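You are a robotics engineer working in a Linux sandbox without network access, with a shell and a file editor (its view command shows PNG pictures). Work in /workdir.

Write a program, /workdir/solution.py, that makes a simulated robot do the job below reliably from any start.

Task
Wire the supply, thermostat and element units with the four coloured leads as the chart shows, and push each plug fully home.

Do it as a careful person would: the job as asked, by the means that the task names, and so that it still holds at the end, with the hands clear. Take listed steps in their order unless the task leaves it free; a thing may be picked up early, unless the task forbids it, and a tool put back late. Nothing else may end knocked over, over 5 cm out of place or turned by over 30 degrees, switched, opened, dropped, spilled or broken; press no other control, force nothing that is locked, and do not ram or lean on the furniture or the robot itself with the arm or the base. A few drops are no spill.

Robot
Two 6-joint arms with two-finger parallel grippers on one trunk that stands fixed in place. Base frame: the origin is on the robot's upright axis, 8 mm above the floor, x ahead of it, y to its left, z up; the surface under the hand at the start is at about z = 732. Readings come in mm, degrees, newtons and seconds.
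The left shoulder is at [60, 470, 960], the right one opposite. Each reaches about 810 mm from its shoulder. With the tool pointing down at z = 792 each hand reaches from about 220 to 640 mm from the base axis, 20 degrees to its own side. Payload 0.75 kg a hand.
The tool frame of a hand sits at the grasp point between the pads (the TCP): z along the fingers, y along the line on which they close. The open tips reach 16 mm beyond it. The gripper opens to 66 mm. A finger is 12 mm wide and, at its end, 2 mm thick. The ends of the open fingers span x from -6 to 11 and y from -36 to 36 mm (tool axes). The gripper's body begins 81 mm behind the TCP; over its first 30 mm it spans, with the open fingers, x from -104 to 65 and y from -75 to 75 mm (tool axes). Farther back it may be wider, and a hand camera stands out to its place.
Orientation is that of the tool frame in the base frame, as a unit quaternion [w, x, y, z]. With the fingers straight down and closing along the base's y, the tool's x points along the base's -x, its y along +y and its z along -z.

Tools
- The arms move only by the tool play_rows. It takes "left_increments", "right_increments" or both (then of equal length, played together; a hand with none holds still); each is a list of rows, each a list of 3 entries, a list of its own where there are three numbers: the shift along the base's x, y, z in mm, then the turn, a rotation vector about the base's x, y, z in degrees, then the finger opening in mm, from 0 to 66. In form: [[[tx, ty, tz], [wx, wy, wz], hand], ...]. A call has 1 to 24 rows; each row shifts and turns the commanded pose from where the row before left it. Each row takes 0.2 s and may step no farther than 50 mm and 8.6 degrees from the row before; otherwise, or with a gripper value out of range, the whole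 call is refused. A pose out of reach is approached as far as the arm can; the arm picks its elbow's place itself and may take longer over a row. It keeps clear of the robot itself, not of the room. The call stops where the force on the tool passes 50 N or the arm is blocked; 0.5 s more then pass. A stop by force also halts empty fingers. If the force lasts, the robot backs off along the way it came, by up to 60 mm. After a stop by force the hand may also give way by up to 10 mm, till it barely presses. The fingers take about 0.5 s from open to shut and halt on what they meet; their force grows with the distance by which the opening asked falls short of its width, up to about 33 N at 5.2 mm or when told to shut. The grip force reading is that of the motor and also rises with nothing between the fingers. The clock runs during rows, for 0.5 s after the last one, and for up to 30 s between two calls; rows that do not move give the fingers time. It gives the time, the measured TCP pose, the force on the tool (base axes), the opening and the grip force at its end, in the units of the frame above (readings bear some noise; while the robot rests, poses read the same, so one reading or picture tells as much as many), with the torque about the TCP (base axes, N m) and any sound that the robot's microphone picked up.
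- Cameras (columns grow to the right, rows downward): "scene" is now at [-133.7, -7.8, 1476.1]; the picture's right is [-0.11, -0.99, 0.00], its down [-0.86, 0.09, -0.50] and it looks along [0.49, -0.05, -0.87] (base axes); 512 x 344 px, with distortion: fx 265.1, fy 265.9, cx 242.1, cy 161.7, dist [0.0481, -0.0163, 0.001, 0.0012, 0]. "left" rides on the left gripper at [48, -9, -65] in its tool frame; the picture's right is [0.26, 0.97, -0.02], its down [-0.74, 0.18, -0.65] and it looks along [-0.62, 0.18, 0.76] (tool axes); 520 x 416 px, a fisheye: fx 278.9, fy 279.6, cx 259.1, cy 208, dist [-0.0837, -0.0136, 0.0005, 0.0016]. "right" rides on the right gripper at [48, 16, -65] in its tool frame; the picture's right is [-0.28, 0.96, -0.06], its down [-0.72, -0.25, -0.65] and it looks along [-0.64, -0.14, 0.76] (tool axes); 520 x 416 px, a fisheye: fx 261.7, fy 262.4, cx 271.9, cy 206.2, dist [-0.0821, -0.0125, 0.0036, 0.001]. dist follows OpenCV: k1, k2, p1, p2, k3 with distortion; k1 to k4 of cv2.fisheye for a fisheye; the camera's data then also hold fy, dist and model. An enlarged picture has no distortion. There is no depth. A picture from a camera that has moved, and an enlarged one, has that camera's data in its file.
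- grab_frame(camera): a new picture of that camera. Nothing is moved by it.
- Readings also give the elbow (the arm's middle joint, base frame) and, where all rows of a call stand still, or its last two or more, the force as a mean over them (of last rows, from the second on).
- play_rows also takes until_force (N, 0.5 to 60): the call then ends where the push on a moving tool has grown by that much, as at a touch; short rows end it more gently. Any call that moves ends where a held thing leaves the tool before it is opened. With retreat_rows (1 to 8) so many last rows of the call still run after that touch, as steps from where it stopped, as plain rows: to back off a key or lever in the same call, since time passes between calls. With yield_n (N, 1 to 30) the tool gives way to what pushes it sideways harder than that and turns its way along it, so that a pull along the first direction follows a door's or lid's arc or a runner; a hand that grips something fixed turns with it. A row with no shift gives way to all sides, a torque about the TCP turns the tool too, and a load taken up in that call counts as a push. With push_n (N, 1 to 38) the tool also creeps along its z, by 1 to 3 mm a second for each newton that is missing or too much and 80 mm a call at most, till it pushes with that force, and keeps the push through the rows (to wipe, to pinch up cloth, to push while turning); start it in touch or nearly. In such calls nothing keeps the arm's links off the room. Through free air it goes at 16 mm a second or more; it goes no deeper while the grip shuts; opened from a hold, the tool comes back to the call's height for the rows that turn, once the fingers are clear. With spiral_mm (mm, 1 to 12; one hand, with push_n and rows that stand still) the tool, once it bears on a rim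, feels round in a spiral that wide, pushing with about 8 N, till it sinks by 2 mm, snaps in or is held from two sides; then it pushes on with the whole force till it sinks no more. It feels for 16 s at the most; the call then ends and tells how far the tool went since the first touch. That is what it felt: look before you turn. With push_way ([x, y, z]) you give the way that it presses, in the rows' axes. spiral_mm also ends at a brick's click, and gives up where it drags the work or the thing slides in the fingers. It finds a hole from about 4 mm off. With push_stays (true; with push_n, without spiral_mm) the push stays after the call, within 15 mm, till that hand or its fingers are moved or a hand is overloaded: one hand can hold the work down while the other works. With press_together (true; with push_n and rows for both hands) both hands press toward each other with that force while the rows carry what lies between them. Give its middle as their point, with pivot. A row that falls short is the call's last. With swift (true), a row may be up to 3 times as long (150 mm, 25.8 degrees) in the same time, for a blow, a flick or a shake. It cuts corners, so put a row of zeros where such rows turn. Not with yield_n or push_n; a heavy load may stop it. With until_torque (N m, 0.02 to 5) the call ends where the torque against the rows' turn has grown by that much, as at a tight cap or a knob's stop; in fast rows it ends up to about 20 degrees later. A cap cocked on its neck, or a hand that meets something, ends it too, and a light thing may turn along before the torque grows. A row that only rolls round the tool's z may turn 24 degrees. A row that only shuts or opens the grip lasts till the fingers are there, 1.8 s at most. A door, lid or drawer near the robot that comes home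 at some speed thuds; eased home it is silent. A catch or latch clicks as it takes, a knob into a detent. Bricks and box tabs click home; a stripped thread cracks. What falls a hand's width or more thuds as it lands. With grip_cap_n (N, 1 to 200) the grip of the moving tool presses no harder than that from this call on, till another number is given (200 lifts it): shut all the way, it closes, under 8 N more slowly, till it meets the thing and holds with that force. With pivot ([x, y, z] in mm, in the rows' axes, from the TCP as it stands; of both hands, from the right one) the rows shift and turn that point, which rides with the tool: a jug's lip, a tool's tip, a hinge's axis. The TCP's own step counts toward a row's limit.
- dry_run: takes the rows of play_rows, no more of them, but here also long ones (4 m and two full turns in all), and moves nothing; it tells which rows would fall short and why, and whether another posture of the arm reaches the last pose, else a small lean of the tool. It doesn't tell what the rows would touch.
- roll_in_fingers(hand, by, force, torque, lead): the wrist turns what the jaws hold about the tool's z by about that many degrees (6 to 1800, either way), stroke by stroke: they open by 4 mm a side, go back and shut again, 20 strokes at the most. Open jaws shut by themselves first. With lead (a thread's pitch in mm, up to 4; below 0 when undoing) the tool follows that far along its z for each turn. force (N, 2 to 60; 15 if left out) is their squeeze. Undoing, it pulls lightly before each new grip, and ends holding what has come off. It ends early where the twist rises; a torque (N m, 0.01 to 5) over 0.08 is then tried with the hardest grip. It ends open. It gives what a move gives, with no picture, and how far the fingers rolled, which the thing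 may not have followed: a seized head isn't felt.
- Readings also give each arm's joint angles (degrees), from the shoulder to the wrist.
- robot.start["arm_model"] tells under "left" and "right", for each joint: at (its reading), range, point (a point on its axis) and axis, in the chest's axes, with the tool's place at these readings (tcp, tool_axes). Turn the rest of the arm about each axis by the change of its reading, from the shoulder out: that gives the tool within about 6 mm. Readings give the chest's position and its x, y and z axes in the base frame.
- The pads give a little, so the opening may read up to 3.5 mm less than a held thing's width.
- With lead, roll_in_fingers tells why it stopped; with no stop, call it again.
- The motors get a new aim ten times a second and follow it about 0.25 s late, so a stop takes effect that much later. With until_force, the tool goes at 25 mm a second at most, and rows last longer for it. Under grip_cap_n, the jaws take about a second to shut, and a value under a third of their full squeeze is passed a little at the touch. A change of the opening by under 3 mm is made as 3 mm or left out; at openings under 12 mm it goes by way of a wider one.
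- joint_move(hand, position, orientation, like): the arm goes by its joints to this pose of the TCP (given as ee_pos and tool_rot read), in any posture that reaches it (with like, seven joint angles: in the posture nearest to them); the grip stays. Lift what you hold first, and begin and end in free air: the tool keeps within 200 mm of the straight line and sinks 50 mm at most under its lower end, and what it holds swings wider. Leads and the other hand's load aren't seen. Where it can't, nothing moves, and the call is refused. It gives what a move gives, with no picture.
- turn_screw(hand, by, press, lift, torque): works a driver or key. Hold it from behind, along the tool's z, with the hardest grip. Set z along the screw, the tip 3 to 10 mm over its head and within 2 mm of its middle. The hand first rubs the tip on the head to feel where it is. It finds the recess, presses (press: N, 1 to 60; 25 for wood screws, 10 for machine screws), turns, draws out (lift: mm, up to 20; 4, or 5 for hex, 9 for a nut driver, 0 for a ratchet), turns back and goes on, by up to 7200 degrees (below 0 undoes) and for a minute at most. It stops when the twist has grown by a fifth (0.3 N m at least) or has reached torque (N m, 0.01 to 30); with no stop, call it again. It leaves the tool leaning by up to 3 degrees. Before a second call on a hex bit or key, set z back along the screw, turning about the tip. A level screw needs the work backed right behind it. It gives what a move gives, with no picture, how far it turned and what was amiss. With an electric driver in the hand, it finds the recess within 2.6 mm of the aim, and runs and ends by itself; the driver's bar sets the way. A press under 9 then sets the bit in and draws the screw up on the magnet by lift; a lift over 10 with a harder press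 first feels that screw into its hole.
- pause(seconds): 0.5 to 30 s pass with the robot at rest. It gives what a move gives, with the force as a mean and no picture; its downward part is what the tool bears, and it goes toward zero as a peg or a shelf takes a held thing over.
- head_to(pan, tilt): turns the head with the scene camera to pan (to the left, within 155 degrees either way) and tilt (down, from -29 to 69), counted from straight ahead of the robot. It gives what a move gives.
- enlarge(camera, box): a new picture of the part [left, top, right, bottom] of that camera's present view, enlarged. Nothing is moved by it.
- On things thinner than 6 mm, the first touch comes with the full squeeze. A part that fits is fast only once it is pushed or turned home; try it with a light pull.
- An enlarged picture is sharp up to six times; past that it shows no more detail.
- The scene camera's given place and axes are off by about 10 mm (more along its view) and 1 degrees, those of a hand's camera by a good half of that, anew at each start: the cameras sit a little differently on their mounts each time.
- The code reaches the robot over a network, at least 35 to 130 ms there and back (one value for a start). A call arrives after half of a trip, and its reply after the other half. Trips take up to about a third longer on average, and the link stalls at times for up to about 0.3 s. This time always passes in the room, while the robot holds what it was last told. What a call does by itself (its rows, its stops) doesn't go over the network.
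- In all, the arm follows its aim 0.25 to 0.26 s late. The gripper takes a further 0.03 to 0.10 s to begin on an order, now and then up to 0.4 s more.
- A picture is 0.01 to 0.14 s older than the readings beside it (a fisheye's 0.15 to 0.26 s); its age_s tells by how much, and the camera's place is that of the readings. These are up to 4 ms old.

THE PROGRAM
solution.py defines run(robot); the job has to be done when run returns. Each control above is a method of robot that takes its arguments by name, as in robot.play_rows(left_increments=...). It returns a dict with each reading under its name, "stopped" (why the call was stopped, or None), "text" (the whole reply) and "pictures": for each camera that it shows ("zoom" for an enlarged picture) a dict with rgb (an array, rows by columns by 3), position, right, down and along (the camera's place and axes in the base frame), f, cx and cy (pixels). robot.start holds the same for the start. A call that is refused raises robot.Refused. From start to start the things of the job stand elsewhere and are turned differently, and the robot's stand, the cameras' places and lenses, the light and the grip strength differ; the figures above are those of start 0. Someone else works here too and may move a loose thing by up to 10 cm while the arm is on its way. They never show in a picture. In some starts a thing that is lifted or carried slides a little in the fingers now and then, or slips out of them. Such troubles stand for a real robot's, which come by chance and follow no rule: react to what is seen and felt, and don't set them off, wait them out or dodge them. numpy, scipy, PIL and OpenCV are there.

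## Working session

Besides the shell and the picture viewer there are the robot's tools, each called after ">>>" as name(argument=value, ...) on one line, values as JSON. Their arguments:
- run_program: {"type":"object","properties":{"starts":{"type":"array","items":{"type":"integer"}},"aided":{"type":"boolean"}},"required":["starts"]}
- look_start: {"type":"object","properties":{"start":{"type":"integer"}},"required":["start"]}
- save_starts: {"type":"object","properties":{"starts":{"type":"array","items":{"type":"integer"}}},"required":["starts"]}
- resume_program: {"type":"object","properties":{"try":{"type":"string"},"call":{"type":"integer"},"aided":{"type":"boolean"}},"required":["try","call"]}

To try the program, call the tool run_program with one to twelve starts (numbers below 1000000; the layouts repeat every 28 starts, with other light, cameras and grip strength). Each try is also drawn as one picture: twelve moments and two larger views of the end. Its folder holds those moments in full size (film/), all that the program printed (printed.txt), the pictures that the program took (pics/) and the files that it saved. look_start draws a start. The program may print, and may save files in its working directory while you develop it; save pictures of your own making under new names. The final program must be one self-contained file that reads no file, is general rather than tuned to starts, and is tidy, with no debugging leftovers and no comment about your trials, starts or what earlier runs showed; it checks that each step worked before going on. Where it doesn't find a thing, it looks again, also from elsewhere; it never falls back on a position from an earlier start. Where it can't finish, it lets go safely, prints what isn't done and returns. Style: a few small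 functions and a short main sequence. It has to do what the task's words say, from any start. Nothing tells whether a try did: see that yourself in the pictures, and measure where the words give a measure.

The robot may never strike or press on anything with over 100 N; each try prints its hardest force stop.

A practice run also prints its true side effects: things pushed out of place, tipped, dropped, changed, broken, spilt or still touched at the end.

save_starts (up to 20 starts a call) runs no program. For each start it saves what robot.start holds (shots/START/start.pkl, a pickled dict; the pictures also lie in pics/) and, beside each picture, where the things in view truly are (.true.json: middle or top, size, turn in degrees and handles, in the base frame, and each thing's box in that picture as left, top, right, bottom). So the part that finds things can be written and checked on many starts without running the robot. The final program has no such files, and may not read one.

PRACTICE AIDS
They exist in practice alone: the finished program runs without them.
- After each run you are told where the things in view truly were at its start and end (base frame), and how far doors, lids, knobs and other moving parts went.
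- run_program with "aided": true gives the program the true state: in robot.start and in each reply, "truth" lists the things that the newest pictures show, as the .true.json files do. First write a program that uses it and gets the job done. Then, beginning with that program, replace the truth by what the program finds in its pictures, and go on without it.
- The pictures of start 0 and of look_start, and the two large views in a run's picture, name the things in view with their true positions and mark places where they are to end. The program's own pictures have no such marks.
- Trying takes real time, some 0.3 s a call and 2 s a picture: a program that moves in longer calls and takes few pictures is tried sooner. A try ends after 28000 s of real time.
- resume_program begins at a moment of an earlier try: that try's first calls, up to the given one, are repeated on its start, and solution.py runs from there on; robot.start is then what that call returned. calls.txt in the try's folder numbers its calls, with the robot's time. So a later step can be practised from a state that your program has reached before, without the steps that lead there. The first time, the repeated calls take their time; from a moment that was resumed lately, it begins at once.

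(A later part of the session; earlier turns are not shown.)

```bash
cd /workdir && cat src/60_act.py
```

```text
# ---------------------------------------------------------------- handling the leads

TRAVEL_HEIGHT, CARRY_HEIGHT = 175.0, 92.0   # of the tool above the table
PUSH_LIMIT = 26.0
SEARCH = [(0, 0)] * 2 + [(radius * np.sin(angle), radius * np.cos(angle))
                         for radius, count in ((2.0, 6), (3.8, 10))
                         for angle in np.linspace(np.pi, -np.pi, count, endpoint=False)]


def at_height(job, tool, height):
    return shift(z=job.rig.table + height - tool[2, 3]) @ tool


def see_plug(job, camera, colour, guess, spread, picture=None):
    """The exact pose of a plug that is near a guess, and the share of its outline that shows."""
    picture = picture or look(camera, apply(guess, lattice((-34, 28), (-14, 14), (-11, 11))))
    mask = colour_masks(chroma(picture.rgb), tuned(job.palette, colour, picture, guess))[colour]
    return fit_plug(picture, mask, guess, np.array(spread, float), job.rig.scale)


def locate(job, move):
    """Where the plug or cord lies now, as the hand's camera sees it from just above."""
    colour, span = job.wiring[move.socket], np.arange(-55, 56)
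    picture = look(move.arm, apply(move.spot, lattice((-42, 42), (-32, 32), 0)))
    grid = apply(move.spot, lattice(span, span, -4 if move.end else 0))
    plan = Plan(grid, table_colours(picture, job.rig, grid),
                tuned(job.palette, colour, picture, move.spot))
    found = plan.plugs(colour)
    if move.end:
        cord = plan.cord(colour, move.spot[:3, 3])
        found = [] if cord is None else [cord, cord @ turn(2, 180)]
    for spot in found:
        change = difference(spot, move.spot)
        if norm(change[:2]) < 16 and abs(change[5]) < 30:
            if not move.end:
                spot = see_plug(job, move.arm, colour, spot, (4, 4, 0.6, 3, 2, 8), picture)[0]
            return shift(*spot[:2, 3], job.rig.table + (5 if move.end else 7)) @ turn(2, heading(spot[:, 0]))
    raise Setback(f"the {colour} lead no longer lies where it was seen")


def close_on(job, arm, spot, stance, width):
    """Lower the open fingers over a spot, shut them and check what they hold by its width."""
    arm.move(shift(z=19) @ spot @ stance, NARROW)
    arm.glide(spot @ stance, np.array([0, 0, -1.0]), 12.5)
    if abs(arm.grip(0) - (width * job.rig.scale - 1.2)) > 1.3:
        raise Setback("the fingers did not close on what they should")


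def take(job, move):
    arm, above = move.arm, hover(move.spot, move.stance)
    arm.move(at_height(job, above, TRAVEL_HEIGHT), WIDE, step=45)
    arm.move(above)
    spot = locate(job, move)
    close_on(job, arm, spot, move.stance, 4.5 if move.end else 2 * BODY[1])
    return spot


def carry(job, arm, goal):
    """Lift what the hand holds over the other cords, and bring it down at a goal."""
    width, tool = arm.value("width"), at_height(job, arm.tool(), CARRY_HEIGHT)
    x, y, _ = apply(inv(job.rig.frame), tool[:3, 3])
    inward = job.rig.frame[:3, :3] @ (min(-75 - x, 0), min(240 - y, 0), 0)
    stages = [tool] + [shift(*inward) @ tool] * bool(inward.any())
    for stage in stages + [at_height(job, goal, CARRY_HEIGHT), goal]:
        arm.move(stage, step=20)
        if arm.value("width") < 0.5 * width:
            raise Setback("the lead slipped from the fingers")


def lay_down(job, arm, tool):
    carry(job, arm, shift(z=3) @ tool)
    arm.grip(NARROW)


def held_stance(job, arm, colour, stance, spread):
    """How the hand stands on the plug that it holds, as its camera sees it, or None."""
    plug, share = see_plug(job, arm, colour, arm.tool() @ inv(stance), spread)
    return inv(plug) @ arm.tool() if share > 0.35 else None


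def push_home(job, arm, goal):
    """Push along the socket, harder while it resists. Tell whether it snapped, and where it got."""
    def place():
        return (arm.tool() - goal)[:3] @ tip @ job.rig.frame[:3, :3]

    tip = np.r_[np.add(PAD, 30 * job.rig.way @ goal[:3, :3]), 1]
    face, push, aside, snapped = -PIN * job.rig.scale, 0.0, place()[1:], False
    for _ in range(30):
        depth = place()[0]
        if face + 3.5 < depth < face + 9:
            aside = place()[1:]
        if push > (PUSH_LIMIT if depth > face + 4 else 6) or depth > 5:
            break
        stage = shift(*job.rig.frame[:3, :3] @ (depth + 2.5, *aside)) @ goal
        try:
            arm.advance(stage, job.rig.way, push)
        except Setback:
            push = np.inf
        if snapped and place()[0] < depth + 0.7:
            break
        snapped = snapped or "snap" in str(arm.reply.get("heard"))
        push += 2.5 * (place()[0] < depth + 1.5)
    return snapped, place()


def insert(job, arm, socket, stance):
    """Find the socket with the held plug's pin and push it home; tell whether the pin is in."""
    rig, face = job.rig, -PIN * job.rig.scale
    for offset in SEARCH:
        stance = held_stance(job, arm, job.wiring[socket], stance, (2, 0.6, 1.5, 1, 5, 1))
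        plug = None if stance is None else seat(job, arm, socket, stance)
        if plug is None:
            return False
        touch = shift(*rig.frame[:3, :3] @ (face, *(job.miss[arm] + offset))) @ plug @ stance
        arm.move(shift(*-20 * rig.way) @ touch)
        arm.glide(touch, rig.way, 15)
        snapped, place = push_home(job, arm, plug @ stance)
        arm.relax()
        if snapped:
            job.home.add(socket)
            job.miss[arm] += 0.5 * (place[1:] - job.miss[arm])
        if snapped or place[0] > face + 6:
            job.filled.add(socket)
            return True
        arm.move(shift(*-22 * rig.way) @ arm.tool(), step=12)
    return False


def make(job, plan, move):
    """Take a lead's end, and either plug it in or lay it where that can be done next."""
    arm, spot = move.arm, take(job, move)
    if move.direct:
        plug = seat(job, arm, move.socket, move.stance)
        carry(job, arm, plug @ shift(-45) @ move.stance)
        if insert(job, arm, move.socket, move.stance):
            return
    lay_down(job, arm, resting_place(job, plan, move) @ move.stance)


def press_again(job, socket, plug):
    """Take a plug that is in its socket but not home, and push it on."""
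    for (_, stance), arm in itertools.product(stances(), job.arms):
        if fits(job, arm, plug @ stance, NARROW, socket):
            arm.move(at_height(job, plug @ stance, TRAVEL_HEIGHT), NARROW, step=45)
            close_on(job, arm, plug, stance, 2 * BODY[1])
            gap = -apply(inv(job.rig.socket(socket)), plug[:3, 3])[0] - BODY[0] * job.rig.scale
            if push_home(job, arm, shift(*gap * job.rig.way) @ arm.tool())[0] or gap < 0.8:
                job.home.add(socket)
            arm.relax()
            return


def withdraw(job, arm):
    """Let go, first lowering what hangs in the air, and clear the view."""
    tool = arm.tool()
    if tool[2, 3] < job.rig.table + TRAVEL_HEIGHT + 20:
        if arm.opening < 1 < arm.value("width") and (job.rig.points[0] - tool[:3, 3]) @ job.rig.way > 45:
            arm.move(at_height(job, tool, min(tool[2, 3] - job.rig.table, 26)))
        arm.grip(NARROW)
        arm.move(shift(*-25 * tool[:3, 2]) @ arm.tool(), step=10)
        arm.move(at_height(job, arm.tool(), TRAVEL_HEIGHT), step=45)
        park(arm)


def check_sockets(job):
    """Look at the filled sockets; give those whose plugs are not home, with the plugs' poses."""
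    proud = {}
    for unit in set(UNIT_PLACES[sorted(job.filled)]):
        sockets = np.flatnonzero(UNIT_PLACES == unit)
        picture = look(job.head, [apply(job.rig.socket(i), lattice((-60, 0), (-15, 15), (-10, 20)))
                                  for i in sockets])
        for socket in job.filled.intersection(sockets):
            home = job.rig.socket(socket) @ shift(-BODY[0] * job.rig.scale)
            plug, share = see_plug(job, job.head, job.wiring[socket], home, (8, 0.3, 0.1, 15, 1, 1), picture)
            if share < 0.3:
                job.filled.discard(socket)
                job.home.discard(socket)
            elif socket not in job.home or apply(inv(home), plug[:3, 3])[0] < -2.5:
                job.home.discard(socket)
                proud[socket] = plug
    return proud


def work(job):
    """Do the next thing that is needed; tell whether all is done."""
    proud, move = check_sockets(job), None
    try:
        if proud:
            press_again(job, *proud.popitem())
        elif len(job.home) == len(job.wiring):
            return True
        else:
            plan = survey(job.head, job.rig, job.palette)
            move = next_move(job, plan)
            make(job, plan, move)
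    except Setback as setback:
        print(f"Trying again: {setback}.")
        job.failures += [move] if move else []
    for arm in job.arms:
        withdraw(job, arm)
    return False


def run(robot):
    arms = [Arm(robot, "left"), Arm(robot, "right")]
    for arm in arms:
        park(arm)
    job = Job(Head(robot), arms)
    if any(work(job) for _ in range(18)):
        print("All eight plugs are home.")
    else:
        print("Not home:", ", ".join(name for i, name in enumerate(SOCKET_NAMES) if i not in job.home))
```

```bash
cd /workdir && cat dev/fit2.py dev/geo.py dev/hooks.py dev/wrap.py dev/build.py dev/sum.py dev/sub.py; ls dev runs
```

```text
from geo import *
BALL = np.array([p / norm(p) for p in itertools.product(range(-2, 3), repeat=3) if any(p)])
RING = np.array([turn(0, angle)[:3, 1] for angle in range(0, 360, 15)])
BODY2=np.array([15.,7,7])
def parts(B=BODY2,bev=2.8):
  return ((lattice(*np.outer(B - bev, (-1, 1))).reshape(-1, 1, 3) + bev * BALL).reshape(-1, 3),
         np.vstack([4.55 * RING - (B[0], 0, 0), 2.85 * RING - (B[0] + 9, 0, 0)]))
PARTS=parts()
CFG=dict(lam=0.006,sat=0.4,n=400,reach=(2.0,1.6,1.2,0.9,0.7,0.5,0.4,0.35,0.35,0.35),el=40)
def tint(picture,palette,name):
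    colours=chroma(picture.rgb)
    gap=hue_gap(colours,palette[name])
    return np.float32(np.minimum(abs(colours)/abs(palette[name]),1.2)*np.clip((38-gap)/18,0,1))
def outline2(picture, plug, scale):
    """Evenly spaced points of a plug's frame that form its outline, and the outward directions in the picture."""
    pixels = [np.float32(picture.project(apply(plug, part * scale))) for part in PARTS]
    hulls = [cv2.convexHull(p, returnPoints=False)[:, 0] for p in pixels]
    result = []
    for own, other in ((0, 1), (1, 0)):
        loop = np.c_[PARTS[own] * scale, pixels[own]][np.append(hulls[own], hulls[own][0])]
        run = np.r_[0, norm(np.diff(loop[:, 3:], axis=0), axis=1).cumsum()]
        stops = np.arange(0, run[-1], 0.7 * picture.focus / norm((plug - picture.pose)[:3, 3]))
        loop = np.transpose([np.interp(stops, run, column) for column in loop.T])
        out = (np.roll(loop, -1, 0) - np.roll(loop, 1, 0))[:, :2:-1] * (1, -1)
        shown = [cv2.pointPolygonTest(pixels[other][hulls[other]], p, False) < 0 for p in loop[:, 3:]]
        result.append(np.c_[loop[:, :3], out / norm(out, axis=1, keepdims=True)][shown])
    return np.hsplit(np.vstack(result), [3])
def fit2(picture, shade, guess, spread, scale):
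    random, mean, scatter = np.random.default_rng(0), np.zeros(6), 2*np.eye(6)
    zoom = picture.focus / norm((guess - picture.pose)[:3, 3])
    for reach in CFG['reach']:
        points, out = outline2(picture, guess @ nudge(mean * spread), scale)
        tries = random.multivariate_normal(mean, scatter, CFG['n'])
        pixels = np.array([apply(guess @ nudge(v), points) for v in tries * spread]);pixels=picture.project(pixels)
        soft = cv2.GaussianBlur(shade, (0, 0), 0.5 * reach * zoom)
        inner, outer = (cv2.remap(soft, np.float32(pixels + side * reach * zoom * out), None, cv2.INTER_LINEAR, borderMode=cv2.BORDER_REPLICATE) for side in (-1, 1))
        shares = ((inner - outer) / (CFG['sat'] + abs(inner - outer))).mean(1)
        best = np.argsort(CFG['lam'] * (tries ** 2).sum(1) - shares)[:CFG['el']]
        mean, scatter = tries[best].mean(0), 0.8 * np.cov(tries[best].T) + 0.25 * scatter
    return guess @ nudge(mean * spread), shares[best].mean()
def overlay2(p,plug,scale,k=1.0):
    im=np.clip(p.rgb[:,:,::-1]*(220/np.percentile(p.rgb,99)),0,255).astype(np.uint8);im=cv2.resize(im,None,fx=k,fy=k,interpolation=cv2.INTER_CUBIC)
    I=lambda q:tuple(int(v) for v in (q+.5)*k)
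    for q in p.project(apply(plug,outline2(p,plug,scale)[0])): cv2.circle(im,I(q),1,(255,255,255),-1)
    cv2.polylines(im,[np.int32([I(q) for q in p.project(apply(plug,(2*RING+(31,0,0))*scale))])],True,(255,255,0),1)
    c=p.project(apply(plug,lattice((-28,34),(-10,10),(-9,9)).reshape(-1,3)))*k;h=np.ptp(c,axis=0).max()
    return cv2.getRectSubPix(im,(int(h),int(h)),tuple(map(float,(c.max(0)+c.min(0))/2)))
import pickle,numpy as np,cv2,sys,glob
sys.path.insert(0,'/workdir/dev')
from mont import montage
np.set_printoptions(precision=2,suppress=True,linewidth=200)
for f in sorted(glob.glob('/workdir/src/*.py')): exec(compile(open(f).read(),f,'exec'))
def pic(d):
    p=Picture.__new__(Picture);p.rgb,p.focus,p.centre,p.pose=d['rgb'],d['focus'],d['centre'],d['pose'];p.d=d;return p
def geo(s,run='010'):
    r,P=pickle.load(open(f'/workdir/runs/{run}_start{s}/geo.pkl','rb'));return Rig(r),[pic(d) for d in P]
WIRING='brown blue green brown red red blue green'.split()
def recs(d,kind=None):
    """records of a run dir (rec.pkl) with their picture files"""
    R=pickle.load(open(d+'/rec.pkl','rb'));fs=sorted(glob.glob(d+'/pics/*_zoom.png'),key=lambda f:int(f.split('/')[-1].split('_')[0]))
    assert len(fs)==len(R),(d,len(fs),len(R))
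    for r,f in zip(R,fs): r['file']=f;r['id']=d.split('/')[-1].replace('_start','/')+':'+str(r['call'])
    return [r for r in R if kind is None or r.get('kind')==kind]
def rpic(r): return pic(dict(r,rgb=cv2.imread(r['file'])[:,:,::-1].copy()))
def rec(i):
    a,b=i.split(':');return [r for r in recs('/workdir/runs/'+a.replace('/','_start')) if r['call']==int(b)][0]
def overlay(p,mask,plug,scale,k=1.0,crop=None):
    im=cv2.resize(np.clip(p.rgb[:,:,::-1]*(200/np.percentile(p.rgb,99)),0,255).astype(np.uint8),None,fx=k,fy=k,interpolation=cv2.INTER_CUBIC)
    I=lambda q:tuple(int(v) for v in (q+.5)*k)
    rays=outline(p,mask)
    if len(rays):
        for q,g in zip(p.project(p.pose[:3,3]+rays*500),ray_gaps(p.pose[:3,3],rays,plug,scale)): cv2.circle(im,I(q),1,(0,255,255) if abs(g)<.4 else (255,0,255),-1)
    c=p.project(apply(plug,lattice(*np.outer(BODY*scale,(-1,1))).reshape(-1,3)))
    for a in range(8):
        for b in (1,2,4): cv2.line(im,I(c[a]),I(c[a^b]),(255,255,255),1)
    t=np.linspace(0,6.3,20)
    for x in (31,):
        c=p.project(apply(plug,np.c_[x+0*t,2*np.cos(t),2*np.sin(t)]*scale));cv2.polylines(im,[np.int32([I(q) for q in c])],False,(255,255,0),1)
    return im
def run_info(d):
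    import re
    st,c=pickle.load(open(d+'/calls.pkl','rb'));t=open(d+'/dbg.txt').read()
    v=[np.array(x.split(),float) for x in re.findall(r'\[([^\]]*)\]',re.search(r'calibrate (.*)',t).group(1))]
    err=dict(left=v[2],right=v[3]);sh={n:np.add(st['arm_model'][n]['point'][1],st['chest position']) for n in err}
    def tool(call,n):
        r=c[call-1][2];T=pose(r[n+'_ee_pos'],Rotation.from_quat(np.roll(r[n+'_tool_rot'],-1)).as_matrix())
        return forward(sh[n],inverse(sh[n],T)+err[n][:6])[0]
    return c,t,tool
def held_set(pattern):
    """held records with the tool track of the following approach, in the socket's frame"""
    import re
    out=[]
    for d in sorted(glob.glob(pattern)):
        c,t,tool=run_info(d);P=[(int(a),b=='True',np.array(x.split(),float)) for a,b,x in re.findall(r'\[(\d+) \d+s\] push_home (True|False) \[([^\]]*)',t)]
        for r in recs(d,'held_stance'):
            nx=[p for p in P if p[0]>r['call']][:1];r['track']=None
            if nx and all(x[0]=='play_rows' for x in c[r['call']:nx[0][0]]):
                rig=Rig(r['rig']);T=[tool(k,r['cam']) for k in range(r['call']+1,nx[0][0]+1)]
                s=norm(rig.points-T[-1][:3,3],axis=1).argmin();r['track']=[inv(rig.socket(s))@x for x in T];r['ok']=nx[0][2][0]>-9;r['snap']=nx[0][1]
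            out.append(r)
    return out

def _hook(name, show, before=None):
    f = globals()[name]
    def g(*a, **k):
        if before: before(*a, **k)
        t = _tm.process_time()
        try: r = f(*a, **k)
        except Setback as e: dbg(name, 'SETBACK', e); raise
        m = show(r, *a, **k)
        if m: dbg(name, *m)
        return r
    globals()[name] = g
_sp = lambda F: np.r_[F[:3, 3], heading(F[:, 0])].round()
_hook('calibrate', lambda r, head, arms: (r.values, *[c.errors for c in [head] + arms], *[a.mount[:3, 3] for a in arms]))
_hook('learn_palette', lambda r, c: [(k, round(float(abs(v)), 2), round(float(np.angle(v, True)))) for k, v in r.items()])
_hook('next_move', lambda m, job, plan: ('=====', job.wiring[m.socket], m.socket, m.arm.name, 'DIRECT' if m.direct else f'SHIFT end={m.end}', _sp(m.spot), 'z', m.stance[:3, 2], 'cost %.0f' % m.cost))
_hook('resting_place', lambda r, *a: (_sp(r),))
_hook('locate', lambda r, job, m: (difference(inv(m.spot) @ r, pose()),))
_hook('see_plug', lambda r, job, cam, col, guess, *a: (cam.name, col, difference(inv(guess) @ r[0], pose()), r[1]))
_hook('close_on', lambda r, job, arm, spot, stance, w: (difference(inv(spot) @ arm.tool(), stance), arm.value('width')))
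_hook('push_home', lambda r, job, arm, goal: (r[0], r[1]))
_hook('press_again', lambda r, job, s, p: (s,))
_hook('carry', lambda r, job, arm, goal: (arm.value('width'), arm.value('mean force')))
_adv = Arm.advance
def _advance(self, goal, way, push=0.0):
    _adv(self, goal, way, push)
    dbg('   adv', push, difference(self.tool(), goal), self.value('ft_force'), self.reply.get('heard', ''))
Arm.advance = _advance
_grip = Arm.grip
def _g(self, o):
    w = _grip(self, o); dbg('   grip', o, w); return w
Arm.grip = _g
_play = Arm.play
def _p(self, poses):
    try: _play(self, poses)
    finally:
        if self.reply.get('heard') or self.reply['stopped']: dbg('  HEARD', self.reply.get('heard'), self.reply['stopped'])
Arm.play = _p
# ---- dataset of pictures with their inputs
_REC = []; _CTX = {}
_look = look
def look(camera, points):
    p = _look(camera, points)
    _REC.append(dict(call=len(_LOG.calls), cam=camera.name, pose=p.pose, focus=p.focus, centre=p.centre, tool=camera.tool() if camera.name != 'scene' else None, **_CTX))
    return p
def _ctx(name, info):
    f = globals()[name]
    def g(*a, **k):
        old = dict(_CTX); _CTX.update(info(*a, **k), kind=name)
        try: return f(*a, **k)
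        finally: _CTX.clear(); _CTX.update(old)
    globals()[name] = g
_J = {}
def _job(job):
    _J['job'] = job
    return dict(rig=job.rig.values, palette=job.palette, filled=set(job.filled))
_ctx('locate', lambda job, m, *a: dict(_job(job), spot=m.spot, end=m.end, socket=m.socket, stance=m.stance))
_ctx('held_stance', lambda job, arm, colour, stance, *a: dict(_job(job), colour=colour, stance=stance, width=arm.value('width')))
_ctx('check_sockets', _job)
_ctx('survey', lambda head, rig, *a: _job(_J['job']) if _J else dict(rig=rig.values, palette=None, filled=set()))
_run2 = run
def run(robot):
    try: _run2(robot)
    finally: _pk.dump(_REC, open(getattr(robot, '__dict__', {}).get('recfile') or 'rec.pkl', 'wb'))


# ======== practice logger
import pickle as _pk, time as _tm
np.set_printoptions(precision=2, suppress=True, linewidth=200)
class _Log:
    def __init__(s, robot):
        s._r, s.start, s.Refused, s.calls, s.now = robot, robot.start, robot.Refused, [], 0
    def __getattr__(s, name):
        def call(**kw):
            try: r = getattr(s._r, name)(**kw)
            except s.Refused as e:
                s.calls.append((name, kw, {'refused': str(e)})); raise
            s.now = r.get('time_s', s.now)
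            s.calls.append((name, kw, {**r, 'pictures': {k: {**v, 'rgb': None} for k, v in r['pictures'].items()}}))
            return r
        return call
_LOG = None
def dbg(*a):
    _DBG.write(' '.join([f'[{len(_LOG.calls)} {_LOG.now:.0f}s]'] + [f'{x:.2f}' if isinstance(x, float) else str(x) for x in a]) + '\n'); _DBG.flush()
_run = run
def run(robot):
    global _LOG, _DBG
    _LOG = _Log(robot); _DBG = getattr(robot, '__dict__', {}).get('dbgfile') or open('dbg.txt', 'w')
    try: _run(_LOG)
    finally:
        if 'dbgfile' not in getattr(robot, '__dict__', {}):
            _pk.dump(({**robot.start, 'pictures': {}}, _LOG.calls), open('calls.pkl', 'wb'))
import sys,glob,os
a=[x for x in sys.argv[1:] if x!='--final']
t=''.join(open(f).read() for f in sorted(glob.glob('/workdir/src/*.py')))
t+=''.join('\n\n'+open(f).read() for f in a)
if '--final' not in sys.argv:
    t+=open('/workdir/dev/wrap.py').read()
    if os.path.exists('/workdir/dev/hooks.py'): t+=open('/workdir/dev/hooks.py').read()
open('/workdir/solution.py','w').write(t.rstrip()+'\n');compile(t,'solution.py','exec');print(len(t.splitlines()),'lines')
"""one line per move of a run"""
import sys,re,glob
for d in sys.argv[1:]:
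    print('##',d);cur=None
    for l in open(d+'/dbg.txt'):
        m=re.match(r'\[(\d+) (\d+)s\]\s+(\S+) ?(.*)',l)
        if not m: continue
        n,t,k,r=m.groups();r=re.sub(r'\.(?=[ \]])','',re.sub(r'\s+',' ',r)).replace('[ ','[')
        if k=='next_move':
            if cur: print(cur)
            cur=f'{n} '+re.sub(r' z \[.*\]','',r.replace('===== ','')).replace('DIRECT','D').replace('SHIFT end=','S').replace('cost ','c').replace('left','L').replace('right','R')
        elif cur is None: continue
        elif 'SETBACK' in r: cur+=f' |{n} {k}!'+('' if k in('locate','close_on') else r[8:40])
        elif k=='grip' and r.startswith('0 '): cur+=' w'+r[2:-1]
        elif k=='resting_place': cur+=' ->'+r
        elif k=='push_home': cur+=f' |{n} '+r.replace('True','SNAP').replace('False','no')
        elif k=='see_plug' and not r.startswith('scene'): cur+=' s'+r.split()[-1]
        elif k=='press_again': cur+=' PRESS'+r
        elif k=='HEARD' and 'snap None' not in r: cur+=' H:'+r[:30]
        elif k=='NOTE': cur+=' '+r
    print(cur)
def sub(p,*pairs):
    p='/workdir/src/'+p;t=open(p).read()
    for a,b in zip(pairs[::2],pairs[1::2]):
        assert t.count(a)==1,(t.count(a),a)
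        t=t.replace(a,b)
    open(p,'w').write(t)
dev:
base.py
build.py
cal0.pkl
cal12.pkl
cal16.pkl
cal5.pkl
data.py
e10.py
e2.py
e3.py
e4.py
e5.py
e6.py
e7.py
e8.py
e9.py
fit.pkl
fit2.py
geo.py
hooks.py
kin.py
m1.py
mont.py
replay.py
rigs.pkl
sock.py
sub.py
sum.py
t1.py
t10.py
t11.py
t12.py
t13.py
t14.py
t15.py
t16.py
t17.py
t18.py
t19.py
t2.py
t20.py
t21.py
t22.py
t23.py
t24.py
t25.py
t26.py
t27.py
t28.py
t29.py
t3.py
t30.py
t4.py
t5.py
t6.py
t7.py
t8.py
t9.py
wrap.py

runs:
002_start1
004_start0
005_start0
006_start0
006_start1
006_start10
006_start11
006_start2
006_start3
006_start4
006_start5
006_start6
006_start7
006_start8
006_start9
007_start12
007_start13
007_start14
007_start15
007_start16
007_start17
007_start18
007_start19
007_start20
007_start21
007_start22
007_start5
008_start23
008_start24
008_start25
008_start26
008_start27
009_start0
009_start12
009_start16
009_start5
010_start0
010_start12
011_start0
011_start12
012_start0
013_start0
014_start11
015_start0
015_start12
015_start3
015_start4
016_start12
017_start0
018_start12
019_start12
020_start0
020_start1
020_start2
020_start3
020_start4
020_start5
020_start6
020_start7
```

```bash
cd /workdir && python3 dev/sum.py runs/020_start0 runs/020_start1 runs/020_start3 runs/020_start5; cat dev/t23.py dev/t25.py dev/t29.py dev/t18.py dev/t17.py; ls runs/020_start0; ls runs/020_start0/film
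```

```text
## runs/020_start0
76 green 2 L D [360 265 739 96] c95 s0.91 w12.7 s0.49 |110 SNAP [-1.62 -0.06 0.15]
118 brown 0 L D [384 100 739 60] c91 s0.91 w12.7 s0.69 |153 SNAP [1.71 0.1 -0.6 ]
161 brown 3 L D [432 -32 739 -60] c51 s0.91 w12.7 s0.77 |198 SNAP [0.55 0.02 -0.76]
207 green 7 R D [298 -188 739 -117] c103 s0.89 w12.8 s0.47 |244 SNAP [2.06 -0.17 -1.2 ]
254 red 4 L D [435 343 739 87] c112 s0.86 w12.8 s0.31 ->[396 296 739 64]
284 red 4 L D [400 296 739 90] c84 |287 locate!
296 blue 1 L D [257 339 739 123] c135 s0.92 w12.8 s0.47 |335 SNAP [2.31 0.24 -1.78]
345 red 4 L D [400 296 739 90] c194 |348 locate!
357 red 5 L S52 [432 103 739 -33] c255 w2.4 ->[406 41 739 -56]
381 red 4 L D [399 279 739 54] c85 s0.25 w12.8 s0.35 |407 no [-15.26 -1.99 -2.02] s0.45 |422 no [-15.16 -0.35 -1.61] s0.59 |436 no [-15.02 -0.8 -4.2 ] s0.59 |461 SNAP [1 -0.1 -1.28]
471 red 5 R D [451 15 739 -45] c82 s0.39 w14.6 |482 close_on!
492 red 5 L D [456 18 739 -39] c200 |495 locate!
504 red 5 L S38 [427 42 739 -42] c223 w0.4 |515 close_on!
524 red 5 L S80 [435 93 739 -45] c246 |527 locate!
536 red 5 L D [452 13 739 -54] c309 s0.51 w12.7 s0.23 ->[435 -2 739 -56]
566 red 5 R D [443 -21 739 -24] c48 s0.85 w12.8 s0.54 |602 SNAP [1.69 0.48 -1.04]
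612 blue 6 L S38 [273 -109 739 -137] c278 w2.3 ->[340 -90 739 -86]
636 blue 6 R D [301 -174 739 -114] c102 s0.86 w12.7 s0.48 |663 no [-13.71 0.8 -2.03] s0.51 H:None stopped in row 1 (right h |689 SNAP [2.03 0.1 -1.27]
## runs/020_start1
79 green 7 R D [425 -212 745 -48] c74 s0.84 w11.9 s0.57 |106 no [-13.43 1.84 -1.07] s0.65 |130 SNAP [2.68 -1.59 -0.93]
138 brown 3 R D [362 -332 745 -102] c89 |141 locate!
148 red 5 R D [323 -122 745 -63] c100 s0.85 w11.9 s0.55 |182 SNAP [1.22 -0.89 -0.35]
190 red 4 R D [283 29 745 96] c82 s0.83 w11.9 s0.57 |226 SNAP [1.39 -0.8 -0.8 ]
235 brown 3 R D [362 -332 745 -102] c199 |238 locate!
246 brown 0 L D [443 32 745 75] c215 s0.79 w14.0 |257 close_on!
266 green 2 L S38 [468 114 745 80] c250 w2.7 ->[395 100 745 58]
290 green 2 L D [416 137 745 57] c50 s0.81 w11.9 s0.55 |326 no [-3.48 1.89 -1.79] w11.9 |353 SNAP [0.03 1.19 0.11] PRESS2
363 brown 0 L D [441 33 745 75] c225 s0.81 w13.2 |374 close_on!
384 brown 3 R S38 [369 -295 745 -95] c268 w2.4 ->[321 -246 745 -92]
408 brown 3 R D [316 -289 745 -96] c101 |411 locate!
420 brown 3 R D [316 -289 745 -96] c211 |423 locate!
432 brown 0 R S38 [444 17 745 73] c278 w2.4 ->[394 80 745 58]
457 brown 0 L D [414 110 745 57] c80 s0.79 w11.9 s0.53 |492 SNAP [1.47 1.18 -0.56]
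502 brown 3 L S220 [375 57 745 -101] c335 w1.9 ->[313 86 745 -92]
526 brown 3 R D [358 -46 745 -54] c154 |529 locate!
538 brown 3 L S52 [326 -4 745 -54] c249 w2.2 ->[322 96 745 -2]
## runs/020_start3
79 red 4 L D [407 279 752 90] c88 s0.84 w12.6 s0.57 |107 no [-13.54 -1.27 -0.92] s0.57 |129 SNAP [1.49 0.5 -1.18]
137 red 5 R D [421 -82 752 -12] c45 s0.47 w12.6 s0.63 |172 SNAP [1.7 -0.9 -0.2]
181 brown 0 L D [440 157 752 69] c93 s0.83 w12.6 s0.48 |215 SNAP [0.15 0.62 -0.46]
225 green 2 L D [357 231 752 54] c99 s0.81 w12.6 s0.55 |259 SNAP [-0.01 0.91 -0.64]
269 green 7 R D [300 -210 752 -96] c72 |272 locate!
281 blue 1 L D [295 272 752 48] c115 s0.84 w12.6 s0.58 |313 SNAP [-0.15 1.35 -0.78]
323 blue 6 R D [251 -158 752 -99] c115 s0.49 w12.6 s0.24 ->[260 -86 752 -96]
352 blue 6 R D [261 -92 752 -84] c114 s0.70 w12.6 s0.54 |378 no [-13.64 -0.6 -0.69] s0.53 |397 SNAP [-0.09 -1.5 -0.48]
407 green 7 R D [300 -210 752 -96] c182 |410 locate!
419 green 7 R S38 [303 -172 752 -93] c251 w2.4 ->[372 -160 752 -96]
443 green 7 R D [370 -200 752 -81] c55 s0.86 w12.6 s0.64 |470 no [-13.85 -0.14 -1.24] s0.64 |490 SNAP [0.78 -0.53 -0.33]
500 brown 3 L S290 [457 201 752 -128] c412 |503 locate!
512 brown 3 L S290 [457 201 752 -128] c522 |515 locate!
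524 brown 3 L S290 [457 201 752 -128] c632 |527 locate!
536 brown 3 L S290 [457 201 752 -128] c742 |539 locate!
548 brown 3 L S290 [457 201 752 -128] c852 |551 locate!
560 brown 3 L S290 [457 201 752 -128] c962 |563 locate!
572 brown 3 L S290 [457 201 752 -128] c1072 |575 locate!
## runs/020_start5
79 brown 0 L D [432 182 739 60] c90 s0.85 w12.6 s0.53 |106 no [-14.55 -0.45 -0.93] s0.56 |129 SNAP [0.83 2.06 -0.14]
137 brown 3 L D [315 -69 739 -90] c73 |140 locate!
147 red 4 L D [351 290 739 84] c103 s0.89 w12.3 s0.60 |183 SNAP [0.73 0.8 0.26]
192 green 2 L D [329 210 739 75] c100 s0.89 w12.6 s0.59 |228 SNAP [1.36 1.76 -0 ]
237 brown 3 L D [304 -57 739 -93] c101 |240 locate!
248 green 7 R D [264 -244 739 -93] c102 s0.73 w12.6 s0.51 |281 SNAP [-0.85 -0.02 -0.47]
291 blue 1 L D [285 266 739 60] c127 s0.88 w12.6 s0.44 |331 SNAP [2.06 1.47 -1.02]
341 brown 3 L D [305 -57 739 -90] c186 |344 locate!
353 brown 3 L S80 [302 21 739 -97] c276 w2.2 ->[309 149 739 -90]
377 brown 3 R S38 [275 115 739 133] c268 w2.5 ->[329 81 739 90]
401 brown 3 L S38 [315 48 739 -55] c254 w1.7 |412 close_on!
422 brown 3 L D [337 30 739 -48] c224 s0.75 w12.6 s0.68 |457 SNAP [1.28 1.31 -0.51]
467 red 5 L S38 [244 63 739 152] c278 w2.5 ->[289 117 739 -90]
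492 red 5 L S0 [260 102 739 -168] c247 s0.87 w12.6 ->[289 39 739 -90]
517 red 5 L D [257 68 739 -135] c131 s0.84 w12.3 s0.56 |543 no [-15.57 -0.24 -1.53] s0.56 |557 no [-15.75 -2.45 0.06] s0.58 |571 no [-15.95 -0.71 -3.2 ] s0.60 |585 no [-15.69 0.17 -1.25] s0.63 ->[309 19 739 -90]
602 blue 6 L S38 [251 194 739 -179] c278 w0.0 |614 close_on!
624 blue 6 L S52 [265 192 739 180] c285 w0.0 |636 close_on!
646 red 5 L S66 [276 61 739 153] c289 w2.5 ->[309 5 739 -90]
from t17 import *
ims=[];labs=[]
for i in sys.argv[1:]:
    r=rec(i);p=rpic(r);rig=Rig(r['rig']);colour=WIRING[r['socket']];span=np.arange(-55,56)
    grid=apply(r['spot'],lattice(span,span,-4 if r['end'] else 0))
    plan=Plan(grid,table_colours(p,rig,grid),tuned(r['palette'],colour,p,r['spot']))
    a=p.sample(p.rgb,apply(r['spot'],lattice(np.arange(-55,56,.5),np.arange(-55,56,.5),0)))[::-1,::-1,::-1]
    ims.append(np.hstack([a,cv2.resize(draw(plan),a.shape[:2],interpolation=0)]));labs.append(i+colour)
cv2.imwrite('view/m.png',montage(ims,4,370,labels=labs))
from t17 import *
import geo as _g
def plan_at(i,R=None):
    """survey that ends at call i"""
    a,b=i.split(':');R=R or recs('/workdir/runs/'+a.replace('/','_start'),'survey');R=[r for r in R if r['call']<=int(b)][-2:]
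    P=[rpic(r) for r in R];it=iter(P);_g.look=lambda *a:next(it);rig=Rig(R[0]['rig'])
    plan=survey(None,rig,R[0]['palette'])
    im=np.hstack([p.sample(p.rgb,h) for p,h in zip(P,np.hsplit(plan.grid,2))])[::-1,::-1,::-1]
    return plan,im,R[0]
if __name__=='__main__':
    ims=[]
    for i in sys.argv[1:]:
        plan,im,r=plan_at(i);ims.append(np.vstack([im[90:],draw(plan)[90:]]))
    cv2.imwrite('view/m.png',montage(ims,3,500,labels=sys.argv[1:]))
import fit2 as F
from fit2 import *
import os
def load(pat):
    H=held_set(pat);last=None
    for r in H:
        first=last is None or last['id'].split(':')[0]!=r['id'].split(':')[0] or r['call']-last['call']>22
        if first:
            S=r['stance'];lean=np.degrees(np.arctan2(S[2,1],S[1,1]));nom=turn(0,-lean)@shift(z=-.5-abs(lean)/6)@S;nom=shift(z=.5+abs(lean)/6)@nom
        r['nom']=nom;r['lean']=lean;r['first']=first;last=r
    return H
def score(H,spread=(2,0.6,1.5,1.5,7,0.8),show=None,B=15):
    E=[]
    for r in H:
        if 'p' not in r: r['p']=rpic(r)
        p=r['p'];rig=Rig(r['rig']);c=r['colour'];guess=r['tool']@inv(r['nom'])
        plug,share=F.fit2(p,F.tint(p,tuned(r['palette'],c,p,guess),c),guess,np.array(spread),rig.scale);r['plug'],r['share']=plug,share;r['d']=difference(inv(guess)@plug,pose());r['e']=None
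        if r['track'] is not None and r['ok']:
            tip=np.array([apply(T@inv(r['tool'])@plug,((B+16)*rig.scale,0,0)) for T in r['track']]);m=(tip[:,0]>4)&(tip[:,0]<9.5)
            r['e']=np.r_[tip[-1,0]-16*rig.scale,tip[m,1:].mean(0)];E.append(r['e'])
    E=np.array(E);D=np.array([r['d'] for r in H if r['first']])
    print('med',np.median(E,0),'mad',1.25*abs(E-np.median(E,0)).mean(0),'max',abs(E-np.median(E,0)).max(0),'share',np.percentile([r['share'] for r in H],[0,5,50]),'d',np.median(D,0),D.std(0))
if __name__=='__main__':
    H=load('runs/020_*');score(H)
    S=sorted(H,key=lambda r:r['share'])[:12]+sorted([r for r in H if r['e'] is not None],key=lambda r:-norm(r['e'][1:]+(0,.6)))[:6]
    cv2.imwrite('view/m.png',montage([overlay2(r['p'],r['plug'],r['rig'][5]) for r in S],6,250,labels=[f"{r['id'][4:]} {r['share']:.2f} {'' if r['e'] is None else r['e'].round(1)}" for r in S]))
from t17 import *
import geo as _g
RG=pickle.load(open('dev/rigs.pkl','rb'));ims=[]
def arm(n):
    a=Arm.__new__(Arm);a.name=n;a.side=1 if n=='left' else -1;a.shoulder=np.array([60,470*a.side,960.]);a.errors=np.zeros(12);a.mount=shift(50,-12*a.side,-65);return a
for s in range(28):
    L=overview(s);rig=Rig(RG[s])
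    _g.look=lambda h,pts:Picture(pics(L,'half')[int(pts[...,1].mean()<rig.values[1])],H())
    plan=survey(None,rig);job=Job.__new__(Job);job.rig=rig;job.arms=[arm('left'),arm('right')];job.palette=plan.palette
    job.wiring='brown blue green brown red red blue green'.split();job.filled=set();job.failures=[]
    out=[];t=time.time()
    for c in job.palette:
        for so,e,p in loose_ends(job,plan,c):
            ms=end_moves(job,plan,so,e,p)
            if not ms: out.append(f'{so}:NONE');continue
            k,m=min(ms,key=lambda x:x[0]+x[1].cost)
            r='' if m.direct else '!' if resting_place(job,plan,m) is m.spot else '>'
            out.append(f"{so}:{m.arm.name[0]}{'' if m.direct else 'S%d/'%m.end}{k+m.cost:.0f}{r}")
    bad=[]
    for a in job.arms:
        for i,(unit,yaw,tilt,lean,distance,ahead) in enumerate(VIEWS):
            tool=hand_pose(rig.yaw+yaw*a.side,tilt,lean*a.side);target=shift(*a.mount[:3,3])@turn(1,-ahead)@shift(z=distance)
            T=shift(*(apply(rig.frame,(0,unit*a.side*rig.spacing,0))-(tool@target)[:3,3]))@tool
            if not fits(job,a,T,66): bad.append(a.name[0]+str(i)+('' if a.reaches(T) else 'r'))
    print(s,*sorted(out),round(time.time()-t,1),*bad);ims.append(draw(plan))
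cv2.imwrite('view/m.png',montage(ims,5,300,labels=range(28)))
from geo import *
from data import *
import geo as _g,time
class H:
    errors=None
    def joints(s):pass
    def corrected(s,r,j,e):return r
COL=dict(red=(0,0,255),brown=(20,110,170),green=(0,200,0),blue=(255,80,0))
def draw(plan):
    im=np.full(plan.grid.shape[:2]+(3,),40,np.uint8)
    for c,m in plan.masks.items(): im[m>0]=COL[c]
    px=lambda p:tuple(int(v) for v in apply(inv(plan.frame),p)[1::-1].round())
    for c in plan.masks:
        for F in plan.plugs(c): cv2.arrowedLine(im,px(F[:3,3]),px(apply(F,(40,0,0))),(255,255,255),2)
    return im[::-1,::-1].copy()
if __name__=='__main__':
  RG=pickle.load(open('dev/rigs.pkl','rb'));ims=[]
  for s in range(28):
    L=overview(s);rig=Rig(RG[s]);T=L[0][1]['truth']
    _g.look=lambda h,pts:Picture(pics(L,'chart')[0],H())
    try: ch=''.join(c[:2] for c in read_chart(None,rig))
    except Setback: ch='FAIL'
    _g.look=lambda h,pts:Picture(pics(L,'half')[int(pts[...,1].mean()<rig.values[1])],H())
    t=time.time();plan,hues=survey(None,rig);E=[]
    for c in hues:
        for F in plan.plugs(c): E.append(min([apply(F,(8,0,0))-t_['centre'] for t_ in T if t_['name']==c+' plug'],key=norm,default=np.zeros(3))[:2])
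    E=np.array(E);print(s,ch,np.round(list(hues.values())),len(E),norm(E-np.median(E,0),axis=1).round(),round(time.time()-t,2))
    ims.append(draw(plan))
  cv2.imwrite('view/m.png',montage(ims,5,300,labels=range(28)))
calls.pkl
calls.txt
dbg.txt
film
film.png
pics
printed.txt
rec.pkl
solution.py
00_0s.png
01_28s.png
02_64s.png
03_102s.png
04_143s.png
05_198s.png
06_272s.png
07_375s.png
08_515s.png
09_604s.png
10_706s.png
11_796s.png
```

View /workdir/start0/pics/000_scene.png

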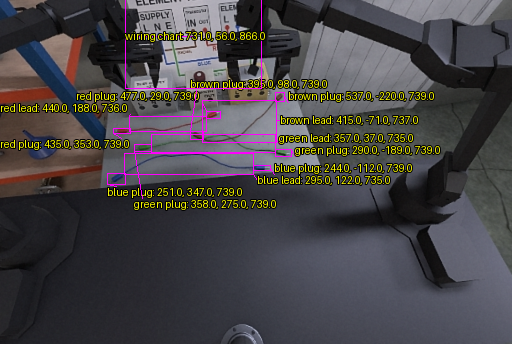

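```bash
cd /workdir && python3 dev/t18.py
```

```text
0 0:l96 1:l16 2:l0 3:rS38/202> 4:l30 5:lS0/190> 6:r30 7:r16 0.7
1 0:l42 1:rS206/293> 2:rS220/306> 3:r0 4:r7 5:r0 6:r30 7:r0 0.9
2 0:lS52/193> 1:lS0/190> 2:l7 3:r0 4:r16 5:r130 6:rS0/220> 7:r119 1.0
3 0:l16 1:l0 2:l0 3:r8 4:l8 5:r36 6:r30 7:r0 0.3
4 0:l16 1:l16 2:l0 3:rS0/206> 4:r0 5:r113 6:r16 7:r16 0.5
5 0:l16 1:l6 2:l34 3:l7 4:l8 5:l43 6:NONE 7:r16 0.4
6 0:l0 1:l0 2:l16 3:r33 4:l8 5:r0 6:rS52/202> 7:rS0/202> 0.7
7 0:l36 1:lS0/206> 2:lS0/160> 3:r30 4:l32 5:r0 6:rS192/316> 7:r0 1.3
8 0:rS38/179> 1:l16 2:l0 3:r16 4:r84 5:r0 6:rS38/195> 7:r0 0.8
9 0:l46 1:lS0/190> 2:l0 3:r27 4:lS0/206> 5:r16 6:r36 7:r0 0.7
10 0:l28 1:l22 2:l127 3:rS0/196> 4:l0 5:r0 6:r30 7:lS164/258> 0.8 r5r r6r
11 0:l0 1:lS38/179> 2:l0 3:l89 4:r0 5:rS0/184> 6:r0 7:rS38/179> 0.8
12 0:l0 1:l0 2:l0 3:r0 4:r0 5:r0 6:r0 7:r0 0.3 l5r l6r
13 0:lS0/196> 1:lS38/195> 2:l0 3:rS0/220> 4:lS94/243> 5:rS0/190> 6:r37 7:r0 1.4
14 0:l0 1:l30 2:l0 3:r14 4:r0 5:lS0/183> 6:r30 7:lS220/270> 0.8
15 0:lS52/222> 1:lS66/223> 2:l16 3:rS0/213> 4:l16 5:l22 6:lS52/223> 7:r16 1.2
16 0:l60 1:l16 2:l0 3:r144 4:r48 5:r0 6:lS178/265> 7:rS0/269> 1.1
17 0:rS0/176> 1:rS38/195> 2:l0 3:r0 4:r23 5:r0 6:r0 7:r36 0.8 l5r l6r
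18 0:l64 1:rS38/179> 2:lS38/209> 3:l30 4:l0 5:r23 6:r16 7:r0 1.0
19 0:l28 1:l0 2:lS52/222> 3:r22 4:lS0/202> 5:lS0/190> 6:r36 7:r0 1.1
20 0:l38 1:l36 2:lS0/202> 3:NONE 4:l8 5:l147 6:rS0/220> 7:r0 0.8
21 0:l0 1:l36 2:l36 3:r98 4:r0 5:r16 6:rS38/209> 7:r42 0.6
22 0:l0 1:l30 2:l0 3:l7 4:l8 5:l27 6:r6 7:r44 0.3 r5r
23 0:l16 1:l36 2:l0 3:rS0/190> 4:l8 5:r36 6:lS0/190> 7:r0 0.9 r5r
24 0:lS66/229> 1:l30 2:l0 3:l19 4:l0 5:l22 6:r16 7:rS0/160> 0.8
25 0:l16 1:l0 2:l16 3:r0 4:r0 5:r0 6:r53 7:r0 0.3 l5r l6r
26 0:l36 1:l0 2:l0 3:r8 4:lS52/216> 5:lS66/209> 6:r0 7:r0 0.8
27 0:l155 1:l0 2:lS38/215> 3:r16 4:l60 5:lS0/176> 6:r0 7:rS0/212> 1.1
```

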